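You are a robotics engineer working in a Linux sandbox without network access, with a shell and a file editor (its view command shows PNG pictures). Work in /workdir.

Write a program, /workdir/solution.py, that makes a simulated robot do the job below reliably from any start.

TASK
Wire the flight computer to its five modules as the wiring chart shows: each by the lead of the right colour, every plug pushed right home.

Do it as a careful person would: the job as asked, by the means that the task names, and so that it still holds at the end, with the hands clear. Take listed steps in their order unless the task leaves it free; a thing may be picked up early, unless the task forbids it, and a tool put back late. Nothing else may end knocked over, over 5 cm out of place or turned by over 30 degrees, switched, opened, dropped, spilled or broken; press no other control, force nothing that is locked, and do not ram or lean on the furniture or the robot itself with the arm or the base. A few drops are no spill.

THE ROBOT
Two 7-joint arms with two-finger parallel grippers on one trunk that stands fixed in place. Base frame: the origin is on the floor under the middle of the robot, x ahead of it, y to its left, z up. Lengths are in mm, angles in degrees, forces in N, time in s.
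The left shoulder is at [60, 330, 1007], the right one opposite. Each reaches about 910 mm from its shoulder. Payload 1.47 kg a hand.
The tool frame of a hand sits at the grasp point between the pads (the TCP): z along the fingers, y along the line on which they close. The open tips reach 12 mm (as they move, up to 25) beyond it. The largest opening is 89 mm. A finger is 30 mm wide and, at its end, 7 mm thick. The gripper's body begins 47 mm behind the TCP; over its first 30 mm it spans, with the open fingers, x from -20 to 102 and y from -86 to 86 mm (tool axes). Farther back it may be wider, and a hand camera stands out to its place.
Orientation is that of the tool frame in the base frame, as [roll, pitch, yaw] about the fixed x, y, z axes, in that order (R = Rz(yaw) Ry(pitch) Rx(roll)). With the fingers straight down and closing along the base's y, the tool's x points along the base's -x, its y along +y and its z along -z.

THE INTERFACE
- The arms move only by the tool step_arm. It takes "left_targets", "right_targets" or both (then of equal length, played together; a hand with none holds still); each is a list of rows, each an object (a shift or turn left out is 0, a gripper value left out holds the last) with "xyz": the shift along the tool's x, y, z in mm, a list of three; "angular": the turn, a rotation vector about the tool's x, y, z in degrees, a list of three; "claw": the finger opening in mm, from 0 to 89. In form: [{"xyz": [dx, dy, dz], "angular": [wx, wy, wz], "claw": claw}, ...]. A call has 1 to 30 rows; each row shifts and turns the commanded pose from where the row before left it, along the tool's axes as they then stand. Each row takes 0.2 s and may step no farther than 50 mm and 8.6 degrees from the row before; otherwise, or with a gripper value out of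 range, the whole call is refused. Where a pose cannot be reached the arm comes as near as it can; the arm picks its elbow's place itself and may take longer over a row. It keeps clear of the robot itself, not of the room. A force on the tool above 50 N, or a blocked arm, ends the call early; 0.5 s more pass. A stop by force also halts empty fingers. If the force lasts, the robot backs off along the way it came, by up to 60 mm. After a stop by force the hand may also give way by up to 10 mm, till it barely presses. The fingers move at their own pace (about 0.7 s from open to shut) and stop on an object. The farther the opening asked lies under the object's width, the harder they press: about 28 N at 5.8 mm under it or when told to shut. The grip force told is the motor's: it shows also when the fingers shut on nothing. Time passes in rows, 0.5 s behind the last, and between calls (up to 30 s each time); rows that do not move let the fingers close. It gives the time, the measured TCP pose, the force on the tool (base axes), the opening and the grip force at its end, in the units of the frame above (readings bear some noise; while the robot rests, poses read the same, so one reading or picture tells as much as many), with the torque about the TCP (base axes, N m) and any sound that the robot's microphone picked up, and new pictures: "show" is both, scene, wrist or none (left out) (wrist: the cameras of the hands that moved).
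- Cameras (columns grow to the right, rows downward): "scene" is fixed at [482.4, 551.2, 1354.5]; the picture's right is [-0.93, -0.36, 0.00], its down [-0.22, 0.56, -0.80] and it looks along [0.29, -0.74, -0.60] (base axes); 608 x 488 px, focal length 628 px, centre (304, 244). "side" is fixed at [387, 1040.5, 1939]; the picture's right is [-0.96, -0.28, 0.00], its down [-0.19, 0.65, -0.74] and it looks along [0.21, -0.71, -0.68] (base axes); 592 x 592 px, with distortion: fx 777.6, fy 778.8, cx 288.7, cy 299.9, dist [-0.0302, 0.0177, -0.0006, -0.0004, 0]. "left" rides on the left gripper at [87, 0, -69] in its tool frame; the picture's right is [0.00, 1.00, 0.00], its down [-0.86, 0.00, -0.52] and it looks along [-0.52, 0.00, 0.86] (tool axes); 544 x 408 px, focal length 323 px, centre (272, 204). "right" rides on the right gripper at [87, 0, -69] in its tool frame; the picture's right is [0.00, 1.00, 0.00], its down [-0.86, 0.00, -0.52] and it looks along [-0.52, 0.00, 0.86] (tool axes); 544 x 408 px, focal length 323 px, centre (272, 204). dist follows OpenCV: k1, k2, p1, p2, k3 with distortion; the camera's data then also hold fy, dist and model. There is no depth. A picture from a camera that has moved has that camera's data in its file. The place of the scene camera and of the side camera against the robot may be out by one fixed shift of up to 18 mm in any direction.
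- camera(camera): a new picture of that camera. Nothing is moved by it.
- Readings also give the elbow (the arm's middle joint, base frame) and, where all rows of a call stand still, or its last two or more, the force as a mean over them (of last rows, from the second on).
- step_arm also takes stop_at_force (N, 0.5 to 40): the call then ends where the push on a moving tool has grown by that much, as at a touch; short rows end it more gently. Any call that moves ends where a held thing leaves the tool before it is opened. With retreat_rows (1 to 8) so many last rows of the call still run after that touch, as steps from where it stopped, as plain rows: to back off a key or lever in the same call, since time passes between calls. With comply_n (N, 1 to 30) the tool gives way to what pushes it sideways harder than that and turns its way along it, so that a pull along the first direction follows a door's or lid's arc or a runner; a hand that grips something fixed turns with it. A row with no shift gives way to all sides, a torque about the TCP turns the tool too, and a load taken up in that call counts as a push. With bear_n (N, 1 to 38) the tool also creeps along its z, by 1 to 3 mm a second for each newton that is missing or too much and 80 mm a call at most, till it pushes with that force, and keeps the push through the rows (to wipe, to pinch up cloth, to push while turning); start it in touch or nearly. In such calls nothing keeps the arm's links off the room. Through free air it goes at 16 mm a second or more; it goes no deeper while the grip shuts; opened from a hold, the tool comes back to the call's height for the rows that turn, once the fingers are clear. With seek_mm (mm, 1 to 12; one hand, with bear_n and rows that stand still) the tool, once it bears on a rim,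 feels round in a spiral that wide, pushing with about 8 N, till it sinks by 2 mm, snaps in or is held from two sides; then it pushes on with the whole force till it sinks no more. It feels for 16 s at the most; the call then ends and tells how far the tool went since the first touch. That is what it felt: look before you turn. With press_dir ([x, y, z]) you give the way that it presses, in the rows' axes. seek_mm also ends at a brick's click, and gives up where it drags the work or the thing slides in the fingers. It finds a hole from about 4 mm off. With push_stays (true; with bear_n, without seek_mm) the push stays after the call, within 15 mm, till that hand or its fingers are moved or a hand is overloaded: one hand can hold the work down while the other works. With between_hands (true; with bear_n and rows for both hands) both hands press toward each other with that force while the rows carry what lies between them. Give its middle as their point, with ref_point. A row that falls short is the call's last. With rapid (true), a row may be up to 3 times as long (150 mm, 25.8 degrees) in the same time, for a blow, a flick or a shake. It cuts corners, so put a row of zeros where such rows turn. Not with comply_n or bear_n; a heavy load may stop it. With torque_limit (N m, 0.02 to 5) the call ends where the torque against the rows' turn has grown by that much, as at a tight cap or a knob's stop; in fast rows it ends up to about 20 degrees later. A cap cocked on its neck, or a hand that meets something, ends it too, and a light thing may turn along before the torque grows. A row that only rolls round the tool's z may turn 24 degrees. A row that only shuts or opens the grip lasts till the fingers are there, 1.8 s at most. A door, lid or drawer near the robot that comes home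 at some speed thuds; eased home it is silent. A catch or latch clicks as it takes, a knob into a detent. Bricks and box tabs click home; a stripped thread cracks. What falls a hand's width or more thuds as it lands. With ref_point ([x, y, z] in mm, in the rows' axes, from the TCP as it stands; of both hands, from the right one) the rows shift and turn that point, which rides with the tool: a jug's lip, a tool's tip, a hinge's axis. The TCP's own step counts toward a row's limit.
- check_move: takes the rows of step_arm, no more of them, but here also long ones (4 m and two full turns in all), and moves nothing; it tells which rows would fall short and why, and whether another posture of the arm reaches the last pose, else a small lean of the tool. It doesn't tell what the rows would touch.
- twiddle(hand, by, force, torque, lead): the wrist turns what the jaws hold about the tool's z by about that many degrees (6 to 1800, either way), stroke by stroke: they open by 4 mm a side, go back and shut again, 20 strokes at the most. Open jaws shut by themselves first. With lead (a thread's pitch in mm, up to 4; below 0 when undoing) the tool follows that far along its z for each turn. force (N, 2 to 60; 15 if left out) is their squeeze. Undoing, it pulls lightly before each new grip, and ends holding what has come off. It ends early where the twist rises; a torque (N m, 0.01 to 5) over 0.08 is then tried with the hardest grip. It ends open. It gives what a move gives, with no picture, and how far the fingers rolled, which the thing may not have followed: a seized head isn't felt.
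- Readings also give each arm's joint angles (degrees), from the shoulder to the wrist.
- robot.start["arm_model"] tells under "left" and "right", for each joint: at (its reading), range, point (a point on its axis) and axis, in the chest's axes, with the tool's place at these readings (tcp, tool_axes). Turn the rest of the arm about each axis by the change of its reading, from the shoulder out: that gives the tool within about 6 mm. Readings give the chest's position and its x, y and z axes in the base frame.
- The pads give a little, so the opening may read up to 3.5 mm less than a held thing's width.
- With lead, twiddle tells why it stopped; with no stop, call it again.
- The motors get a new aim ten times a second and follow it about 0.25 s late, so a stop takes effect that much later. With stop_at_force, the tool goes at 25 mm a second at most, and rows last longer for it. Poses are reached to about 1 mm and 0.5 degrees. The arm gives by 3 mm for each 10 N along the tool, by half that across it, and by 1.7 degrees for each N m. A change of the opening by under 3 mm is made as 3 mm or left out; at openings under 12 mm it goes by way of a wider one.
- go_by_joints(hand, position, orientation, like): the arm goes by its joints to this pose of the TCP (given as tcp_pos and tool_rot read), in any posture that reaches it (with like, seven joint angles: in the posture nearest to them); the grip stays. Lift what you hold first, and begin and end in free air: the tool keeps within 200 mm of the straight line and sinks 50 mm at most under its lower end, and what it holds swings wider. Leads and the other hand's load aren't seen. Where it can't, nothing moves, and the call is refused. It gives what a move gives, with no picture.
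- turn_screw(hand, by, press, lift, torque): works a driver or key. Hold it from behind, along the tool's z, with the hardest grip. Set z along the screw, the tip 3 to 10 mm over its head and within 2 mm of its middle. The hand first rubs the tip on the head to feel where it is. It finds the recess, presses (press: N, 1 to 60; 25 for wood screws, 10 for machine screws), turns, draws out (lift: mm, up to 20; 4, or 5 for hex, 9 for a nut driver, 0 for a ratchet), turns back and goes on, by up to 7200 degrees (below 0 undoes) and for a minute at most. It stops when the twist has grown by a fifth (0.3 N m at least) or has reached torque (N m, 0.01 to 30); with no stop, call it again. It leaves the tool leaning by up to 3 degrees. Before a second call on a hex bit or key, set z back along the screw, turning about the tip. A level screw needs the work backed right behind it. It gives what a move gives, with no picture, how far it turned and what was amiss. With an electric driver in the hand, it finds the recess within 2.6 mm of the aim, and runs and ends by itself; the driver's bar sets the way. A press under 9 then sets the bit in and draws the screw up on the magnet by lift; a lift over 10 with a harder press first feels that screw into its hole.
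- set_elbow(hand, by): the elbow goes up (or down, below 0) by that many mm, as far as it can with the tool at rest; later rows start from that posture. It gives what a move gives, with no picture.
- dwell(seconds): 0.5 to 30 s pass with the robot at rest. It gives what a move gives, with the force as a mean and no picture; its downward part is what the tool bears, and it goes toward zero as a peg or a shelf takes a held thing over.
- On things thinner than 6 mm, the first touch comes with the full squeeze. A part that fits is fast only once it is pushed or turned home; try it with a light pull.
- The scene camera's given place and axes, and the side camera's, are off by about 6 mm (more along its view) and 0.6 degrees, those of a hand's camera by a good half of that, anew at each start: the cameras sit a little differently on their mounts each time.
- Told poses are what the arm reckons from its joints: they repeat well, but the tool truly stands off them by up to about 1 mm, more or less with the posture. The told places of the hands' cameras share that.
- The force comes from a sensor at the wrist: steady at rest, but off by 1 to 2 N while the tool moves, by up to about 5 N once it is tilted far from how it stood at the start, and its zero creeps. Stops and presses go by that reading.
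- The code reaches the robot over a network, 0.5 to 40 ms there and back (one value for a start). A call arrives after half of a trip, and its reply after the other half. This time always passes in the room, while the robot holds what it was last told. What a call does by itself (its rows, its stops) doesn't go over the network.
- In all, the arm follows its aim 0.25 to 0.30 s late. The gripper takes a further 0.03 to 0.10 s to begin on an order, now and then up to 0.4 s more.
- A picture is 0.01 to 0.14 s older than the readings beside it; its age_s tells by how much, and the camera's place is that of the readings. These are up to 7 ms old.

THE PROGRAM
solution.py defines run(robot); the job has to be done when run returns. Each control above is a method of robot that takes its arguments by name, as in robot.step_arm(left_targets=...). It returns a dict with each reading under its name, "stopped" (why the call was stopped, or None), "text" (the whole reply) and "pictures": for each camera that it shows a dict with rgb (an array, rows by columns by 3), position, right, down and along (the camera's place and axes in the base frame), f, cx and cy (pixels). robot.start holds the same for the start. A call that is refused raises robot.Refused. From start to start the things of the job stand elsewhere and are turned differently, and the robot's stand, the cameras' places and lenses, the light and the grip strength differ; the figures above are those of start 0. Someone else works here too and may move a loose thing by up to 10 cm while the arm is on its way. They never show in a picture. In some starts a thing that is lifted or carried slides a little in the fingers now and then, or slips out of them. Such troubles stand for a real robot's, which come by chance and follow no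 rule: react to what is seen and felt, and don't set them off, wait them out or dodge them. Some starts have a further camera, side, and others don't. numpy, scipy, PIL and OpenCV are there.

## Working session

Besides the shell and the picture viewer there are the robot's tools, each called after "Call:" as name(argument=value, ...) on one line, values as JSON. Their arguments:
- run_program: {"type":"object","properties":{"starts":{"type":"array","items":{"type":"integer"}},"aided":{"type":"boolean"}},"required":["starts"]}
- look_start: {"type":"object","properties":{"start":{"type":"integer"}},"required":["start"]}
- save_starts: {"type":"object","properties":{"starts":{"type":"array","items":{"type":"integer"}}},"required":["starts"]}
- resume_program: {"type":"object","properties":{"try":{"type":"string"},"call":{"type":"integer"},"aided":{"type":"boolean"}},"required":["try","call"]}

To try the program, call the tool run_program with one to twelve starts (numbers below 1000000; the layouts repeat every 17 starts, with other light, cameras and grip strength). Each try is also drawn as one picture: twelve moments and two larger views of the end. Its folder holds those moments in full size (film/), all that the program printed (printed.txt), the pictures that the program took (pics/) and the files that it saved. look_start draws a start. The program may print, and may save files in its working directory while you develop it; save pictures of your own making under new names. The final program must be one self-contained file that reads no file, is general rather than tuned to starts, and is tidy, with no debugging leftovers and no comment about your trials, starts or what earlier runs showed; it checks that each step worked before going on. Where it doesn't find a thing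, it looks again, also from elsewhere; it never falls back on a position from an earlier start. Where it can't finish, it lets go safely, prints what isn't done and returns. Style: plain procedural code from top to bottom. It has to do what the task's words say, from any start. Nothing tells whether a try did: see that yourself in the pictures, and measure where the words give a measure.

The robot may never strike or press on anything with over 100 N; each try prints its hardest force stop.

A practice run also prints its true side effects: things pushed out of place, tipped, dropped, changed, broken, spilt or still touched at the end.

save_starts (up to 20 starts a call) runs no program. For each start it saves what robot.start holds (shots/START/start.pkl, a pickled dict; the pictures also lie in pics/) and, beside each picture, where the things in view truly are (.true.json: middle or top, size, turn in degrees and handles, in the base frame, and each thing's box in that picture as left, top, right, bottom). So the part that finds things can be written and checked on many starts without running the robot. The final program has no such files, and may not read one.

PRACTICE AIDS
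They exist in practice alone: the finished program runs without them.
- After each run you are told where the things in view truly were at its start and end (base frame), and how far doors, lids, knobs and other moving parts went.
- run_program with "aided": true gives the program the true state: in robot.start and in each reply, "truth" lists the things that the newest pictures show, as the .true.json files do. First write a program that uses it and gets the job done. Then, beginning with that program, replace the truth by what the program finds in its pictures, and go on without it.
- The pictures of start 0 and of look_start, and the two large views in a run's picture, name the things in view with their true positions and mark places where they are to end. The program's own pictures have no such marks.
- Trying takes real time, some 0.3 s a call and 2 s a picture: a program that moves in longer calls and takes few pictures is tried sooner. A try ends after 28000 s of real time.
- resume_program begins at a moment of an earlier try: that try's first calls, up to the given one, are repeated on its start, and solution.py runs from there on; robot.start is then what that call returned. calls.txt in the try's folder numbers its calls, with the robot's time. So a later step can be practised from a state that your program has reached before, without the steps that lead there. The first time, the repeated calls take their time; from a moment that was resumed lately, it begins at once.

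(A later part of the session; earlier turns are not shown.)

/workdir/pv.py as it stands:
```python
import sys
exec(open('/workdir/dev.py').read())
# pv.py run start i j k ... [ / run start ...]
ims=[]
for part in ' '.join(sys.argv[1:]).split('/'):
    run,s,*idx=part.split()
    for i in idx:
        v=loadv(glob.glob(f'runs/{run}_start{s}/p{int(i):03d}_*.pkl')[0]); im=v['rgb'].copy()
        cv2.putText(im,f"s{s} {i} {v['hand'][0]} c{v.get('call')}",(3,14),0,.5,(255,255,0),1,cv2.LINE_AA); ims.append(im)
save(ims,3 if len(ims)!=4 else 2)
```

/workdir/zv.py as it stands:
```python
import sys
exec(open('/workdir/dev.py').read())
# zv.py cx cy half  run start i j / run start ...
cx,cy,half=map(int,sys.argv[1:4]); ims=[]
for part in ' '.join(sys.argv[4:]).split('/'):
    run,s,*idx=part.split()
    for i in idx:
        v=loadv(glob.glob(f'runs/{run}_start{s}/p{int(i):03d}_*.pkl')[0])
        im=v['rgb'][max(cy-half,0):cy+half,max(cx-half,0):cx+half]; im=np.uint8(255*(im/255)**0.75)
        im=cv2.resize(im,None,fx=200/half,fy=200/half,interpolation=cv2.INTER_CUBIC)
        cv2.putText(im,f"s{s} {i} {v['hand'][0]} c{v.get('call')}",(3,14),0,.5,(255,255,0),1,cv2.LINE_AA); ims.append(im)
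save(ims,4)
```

View /workdir/v/a.png

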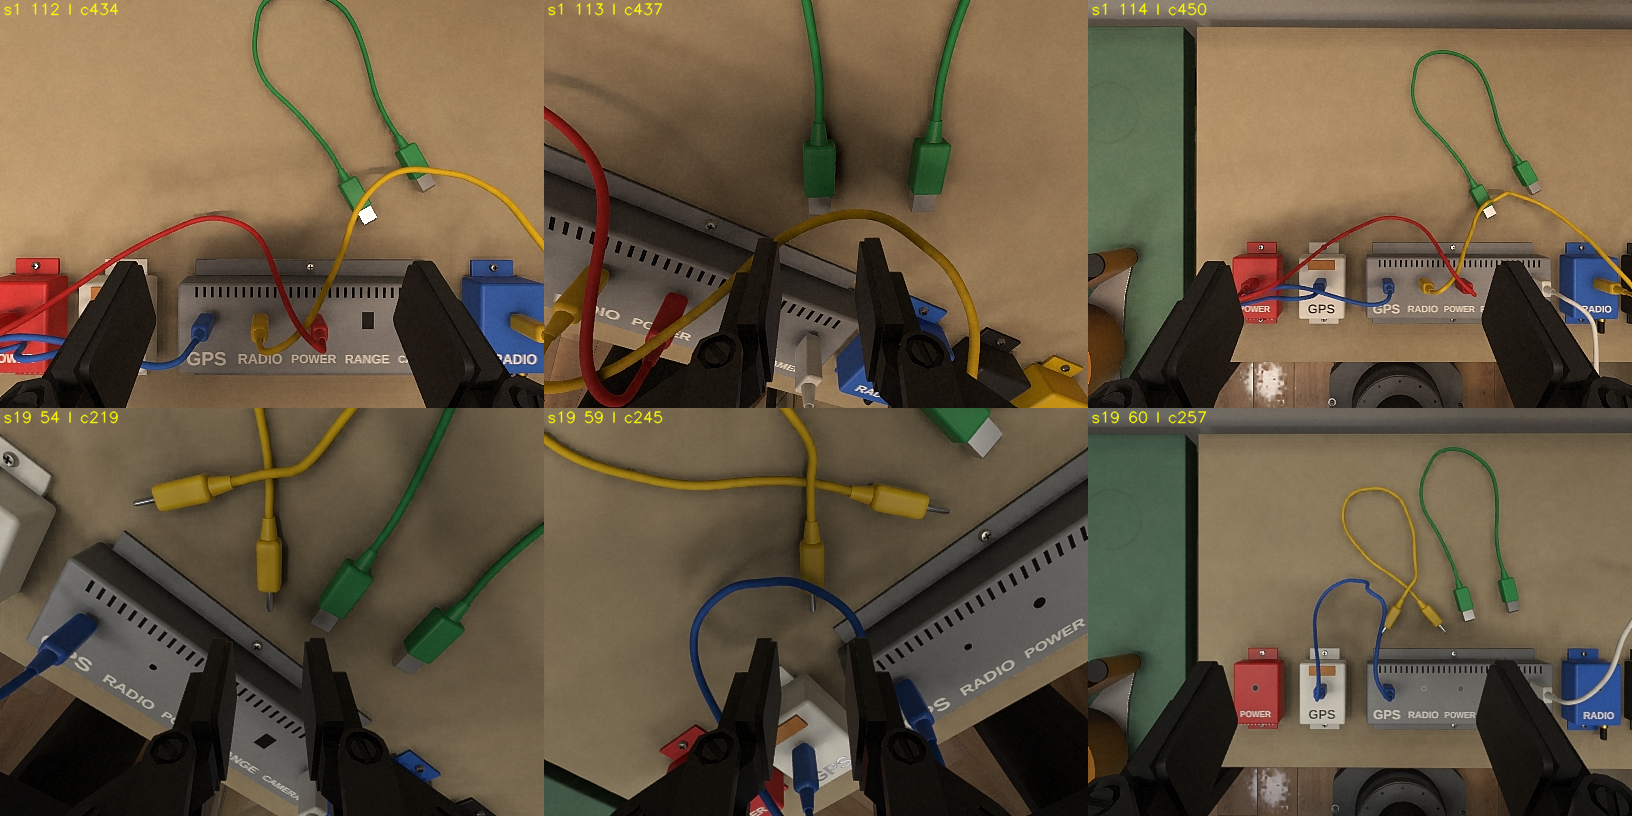

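```bash
cd /workdir; python pv.py 022 14 11 13 16 18 19 41; head -12 runs/022_start14/log.txt | cut -c1-180; grep -c pop runs/02[12]_start*/log.txt
```

```text
39s call 30 pic 11 blue done 0 L None R None
   seen [ 783.2 -282.8  746.3] tail [1.0, 0.03, -0.0] thin [0.0, -0.01, 1.0] err [2.7 1.2 0.3] tilt 90 yaw -88.0 z [740.0, 752.0]
   seen [ 780.1 -227.3  746.4] tail [1.0, 0.02, -0.01] thin [0.01, -0.01, 1.0] err [2.6 0.7 0.4] tilt 90 yaw -87.0 z [740.0, 752.0]
   choice right front [-19.5   0.   20.5] at [ 783.2 -282.8  746.3] width 12 cost 39 way [-0.0, -0.0, -1.0] q [ 4. 64.  0. 50. -0. 66.  2.]
   relook [-0.1 -0.5  0.3] tail [1.0, 0.04, -0.0] share 0.97 err [2.6 0.6 0.6] tilt 90 yaw -88.0 z [740.0, 752.0]
   shut 12.0 F [-0.2 -0.1  0.1]
   in right pic 16 off(way,side,tail) [ 0.8  0.  -2.5] tilt 90 wanted 90
68s call 51 pic 17 blue done 0 L None R front
   both #28 cost 71 right [ 607.3 -224.  1230.2] [ -3.  -7.  -1. 101.  52.  62. -75.] other [ 648.9 -142.6  941.3] [ 42.  40.  -0. 101.  15. -26. -10.]
   moved 15
   hangs [ 682.9 -174.9  977.9] off [ 23.6 -25.1  58.2] tail [-0.03, -0.58, 0.82] twist -10 err [ 2.9 -2.   0.6] tilt 43 yaw 93.0 z [952.0, 999.0]
   relook [-0.5  0.8  0. ] tail [0.05, -0.66, 0.75] share 0.87 err [ 2.3 -1.1  0.8] tilt 43 yaw 93.0 z [952.0, 999.0]
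runs/021_start1/log.txt:0
runs/021_start14/log.txt:0
runs/021_start19/log.txt:0
runs/021_start5/log.txt:0
runs/022_start1/log.txt:0
runs/022_start14/log.txt:0
runs/022_start19/log.txt:0
runs/022_start5/log.txt:0
```

View /workdir/v/a.png

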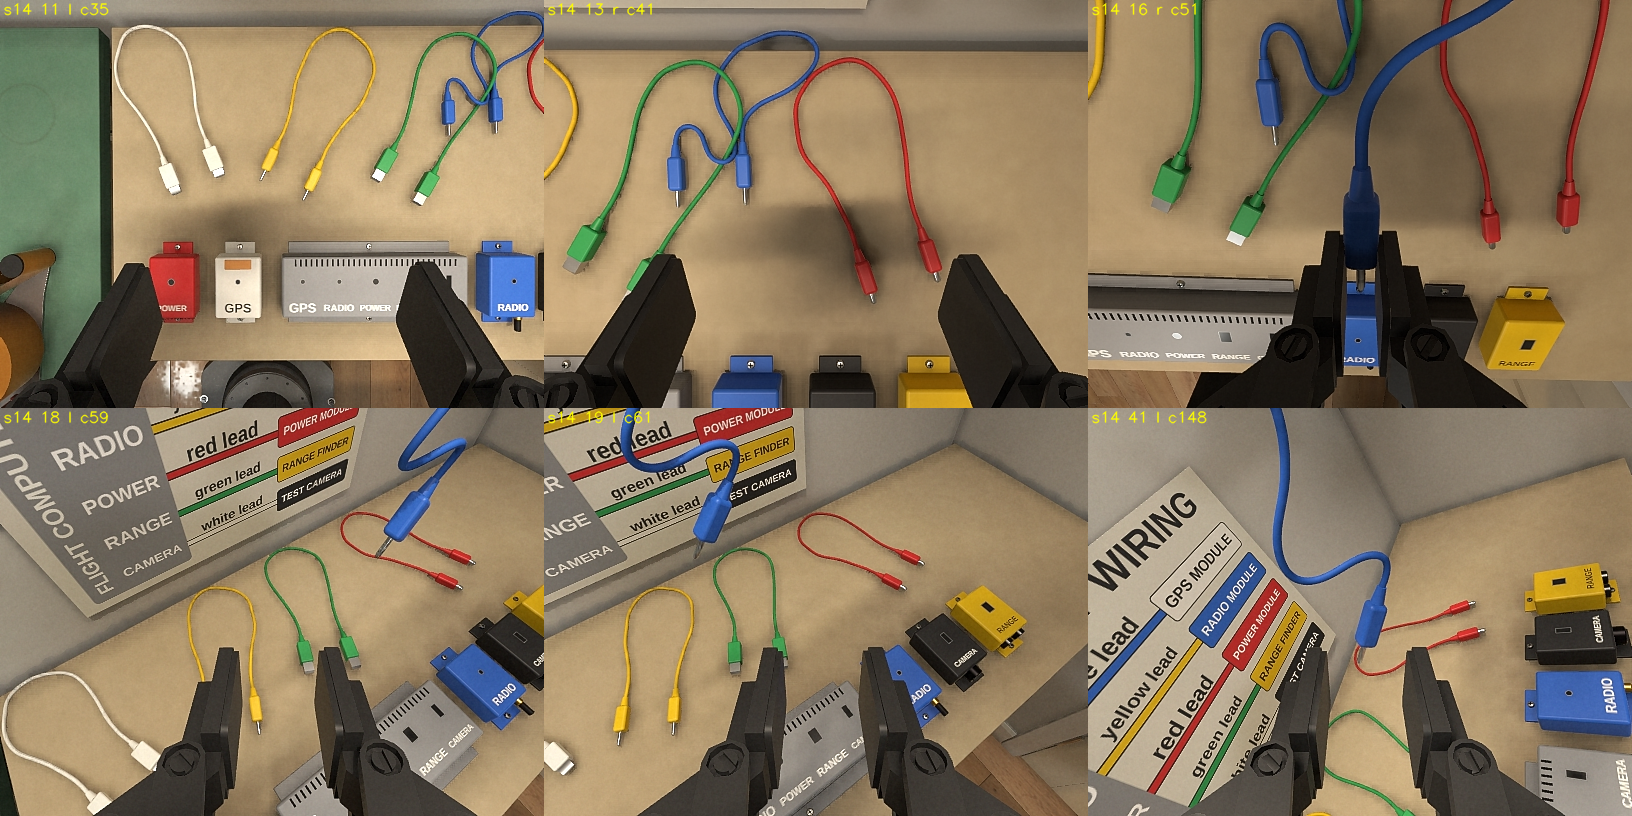

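```bash
cd /workdir; python pv.py 022 19 73 76 77 79 81 83; sed -n '/447s call/,/481s call/p' runs/022_start19/log.txt | cut -c1-200
```

```text
447s call 324 pic 77 yellow done 0 L front R rear
   both #14 cost -76 left [647.1 114.1 941.7] [ 14.  22.  -1.  98.  33.  51. -81.] other [645.8  70.2 948.2] [ 22.  38.  15. 114.   2. -45.  42.]
   in right pic 77 off(way,side,tail) [ 1.   0.8 -1.7] tilt 5 wanted 0
   insert right snap False 17.4s end [ 1.7  8.3 12.4] turned 3.3 open 12.1 F [-3.1 -1.5  7.4] q [ 41.  42.  -1. 134.  44. -62.  -3.] ['ouch: [1.5, 8.4, -2.2]']
yellow lead: the plug did not snap in
472s call 332 pic 78 yellow done 0 L front R carry
481s call 338 pic 78 yellow done 0 L front R None
```

View /workdir/v/a.png

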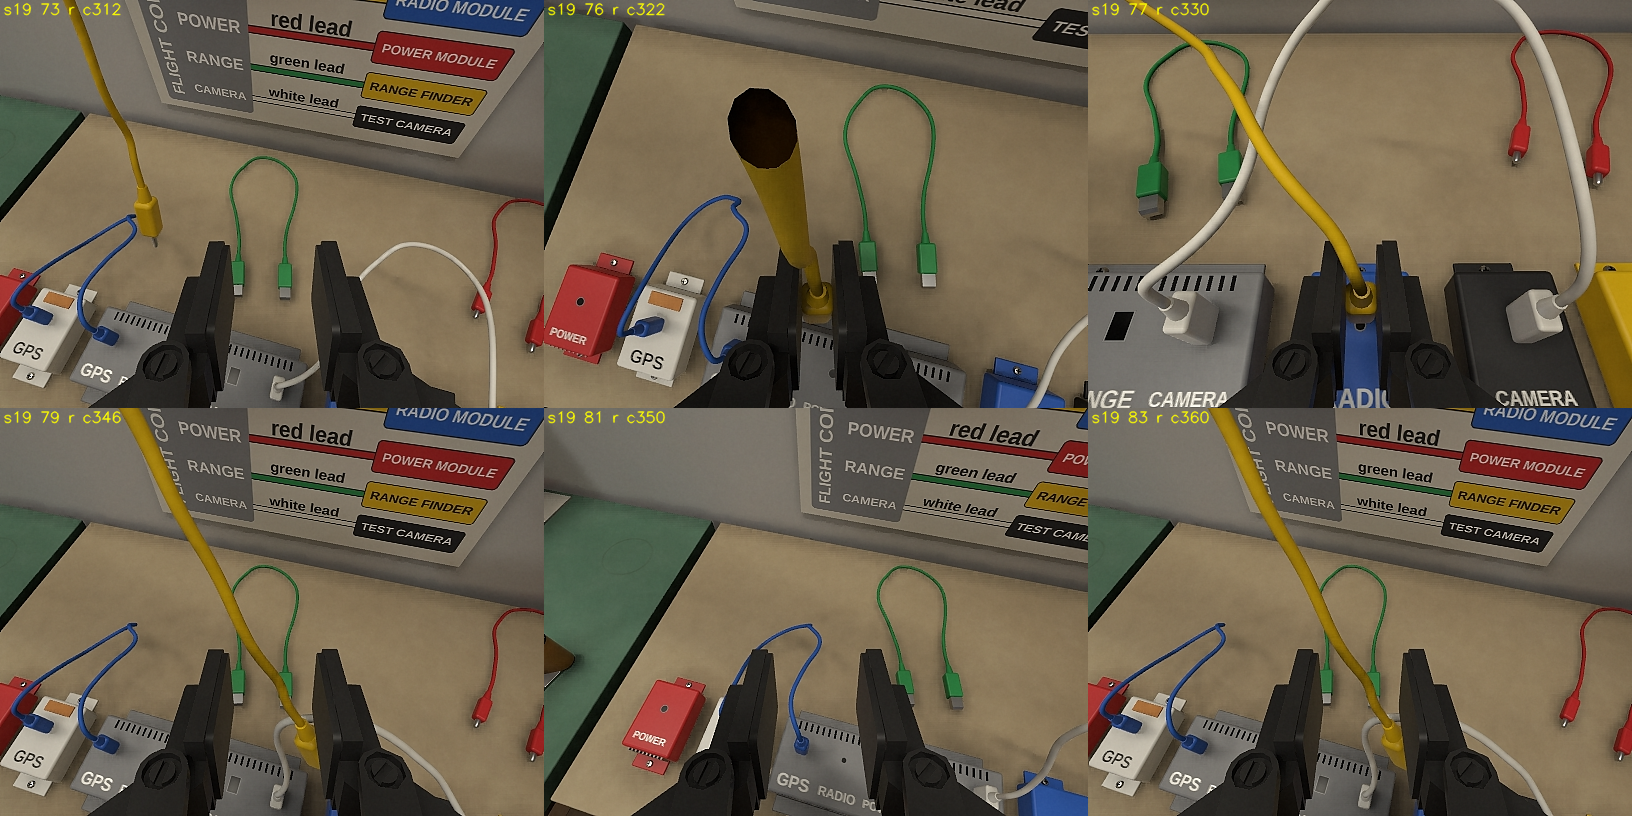

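```bash
cd /workdir; grep -h -B1 "insert" runs/022_start5/log.txt | tail -22 | cut -c1-170 | tr -s ' '; grep -h -B3 "insert" runs/01[78]_start*/log.txt | grep -A3 green | grep insert | cut -c1-150 | head -5; grep -h "snap True" runs/022*/log.txt | sed -E 's/.*True (\S+) end (\[[^]]*\]).*/\1/' | tr '\n' ' '
```

```text
 insert right snap True 2.7s end [2.5 2.7 9.2] turned 2.9 open 12.0 F [-0.9 -0.4 0.6] q [ 25. 38. -5. 146. 21. -64. 3.] ['ouch: [1.7, 1.9, -9.6]']
--
 in right pic 74 off(way,side,tail) [ 0.8 -0.6 -2.7] tilt 0 wanted 0
 insert right snap True 3.1s end [ 0.3 -0.4 5.2] turned 2.4 open 12.0 F [ 1.5 -1.3 0.2] q [ 70. 52. -22. 122. 59. -48. 1.] ['ch: [-0.3, 0.4, -13.2]']
--
 in left pic 88 off(way,side,tail) [-2.1 0.4 -0.5] tilt 0 wanted 0
 insert left snap True 4.3s end [-0.6 0.7 -1.7] turned 2.5 open 12.0 F [0.2 1.1 0.3] q [ 35. 45. 1. 136. 35. -68. 1.] ['uch: [-0.7, 0.0, -7.9]']
--
 in left pic 92 off(way,side,tail) [ 0.7 0.3 -2.6] tilt 1 wanted 0
 insert left snap True 6.3s end [-1.5 0.6 1.4] turned 2.5 open 12.0 F [ 0.2 1. -0.5] q [ 84. 67. -32. 90. 96. -34. -28.] ['uch: [-1.0, 0.6, -7.9]']
--
 in right pic 105 off(way,side,tail) [-2.1 -0.1 -0.3] tilt 1 wanted 0
 insert right snap False 17.0s end [ 3.5 -1.1 15.1] turned 2.9 open 13.2 F [0.9 4.9 7.8] q [-12. 39. -3. 147. -18. -71. 1.] ['uch: [3.4, -1.4, -2.4]']
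--
 in right pic 112 off(way,side,tail) [-0.7 -0.7 -0.3] tilt 1 wanted 0
 insert right snap False 17.2s end [-4.4 -0.7 16.2] turned 4.1 open 13.2 F [ 2.9 -2.7 6.2] q [-12. 39. -5. 148. -19. -73. 0.] ['ch: [-3.9, -0.5, -1.5]']
--
 in right pic 118 off(way,side,tail) [-0.4 -0.3 -2.2] tilt 3 wanted 0
 insert right snap False 22.9s end [ 21.2 3.2 -10.1] turned 9.2 open 13.2 F [-0.7 -0.2 15.3] q [ -7. 53. -2. 138. -5. -84. -3.] ['ch: [20.6, 2.8, -28.5]']
--
 in right pic 125 off(way,side,tail) [-3.9 0.1 0.8] tilt 1 wanted 0
 insert right snap False 17.2s end [-6.9 -3.9 13.6] turned 1.7 open 12.8 F [ 0.3 -1.5 11.7] q [-12. 40. -3. 148. -15. -74. 0.] ['ch: [-6.7, -4.0, -2.7]']
4.3s 3.7s 7.5s 7.1s 4.0s 3.9s 3.9s 4.7s 3.9s 5.1s 9.0s 7.0s 3.9s 4.5s 4.2s 4.3s 3.8s 5.4s 5.0s 4.6s 4.3s 3.7s 4.3s 5.4s 2.7s 3.1s 4.3s 6.3s 
```

```bash
cd /workdir; for f in runs/01[78]_start*/log.txt; do awk -v f=$f '/green/{g=1} /(blue|red|white|yellow)/&&!/green/{g=0} g&&/snap/{print f, substr($0,1,140)}' $f; done; ls runs; python zv.py 272 260 110 022 5 105 112 104
```

```text
runs/018_start0/log.txt    insert left snap True 3.5s end [-0.8 -0.2 -0.2] turned 2.7 open 13.3 F [-1.   0.  -0.5] ['ch: [-0.8, -0.2, -9.9]']
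runs/018_start0/log.txt    insert right snap True 3.9s end [-0.8  0.3 -2. ] turned 2.7 open 13.3 F [ 2.2  1.1 -0.4] ['ch: [-0.5, 0.5, -13.1]']
runs/018_start13/log.txt    insert left snap True 3.5s end [-1.8 -0.3  1.1] turned 2.1 open 13.2 F [-1.9 -1.1  1.3] ['h: [-1.6, -0.4, -13.4]']
runs/018_start13/log.txt    insert right snap True 3.5s end [-0.5 -0.3  0.8] turned 2.2 open 13.2 F [2.2 0.9 1.2] ['uch: [-0.5, 0.3, -9.6]']
runs/018_start2/log.txt    insert left snap True 3.5s end [-0.2  0.5  0.5] turned 2.1 open 13.3 F [0.4 0.5 0.2] ['ch: [-1.1, -0.5, -9.2]']
runs/018_start5/log.txt    insert left snap True 3.8s end [-0.2 -1.4  2.1] turned 2.1 open 13.2 F [0.4 0.7 0.3] ['h: [-0.5, -0.4, -10.1]']
runs/018_start5/log.txt    insert right snap True 3.3s end [0.  1.1 4.6] turned 2.6 open 12.8 F [0.8 0.  0.7] ['uch: [0.3, 1.0, -12.7]']
runs/018_start8/log.txt    insert left snap True 3.8s end [ 0.6 -0.7  0.2] turned 2.6 open 13.1 F [ 0.1 -0.6  1.2] ['h: [-0.2, -0.4, -10.2]']
runs/018_start8/log.txt    insert right snap True 3.6s end [0.2 1.2 1.5] turned 2.0 open 13.1 F [ 0.5 -0.1  0.8] ['ouch: [0.4, 0.1, -9.6]']
002_start0
003_start0
004_start0
005_start0
006_start0
007_start0
008_start0
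009_start0
010_start0
012_start1
012_start14
012_start19
012_start5
013_start1
013_start14
013_start19
013_start24
013_start29
013_start30
013_start33
013_start5
014_start0
015_start0
016_start0
017_start0
018_start0
018_start13
018_start14
018_start2
018_start5
018_start8
019_start5
020_start1
020_start14
020_start19
020_start5
021_start1
021_start14
021_start19
021_start5
022_start1
022_start14
022_start19
022_start5
```

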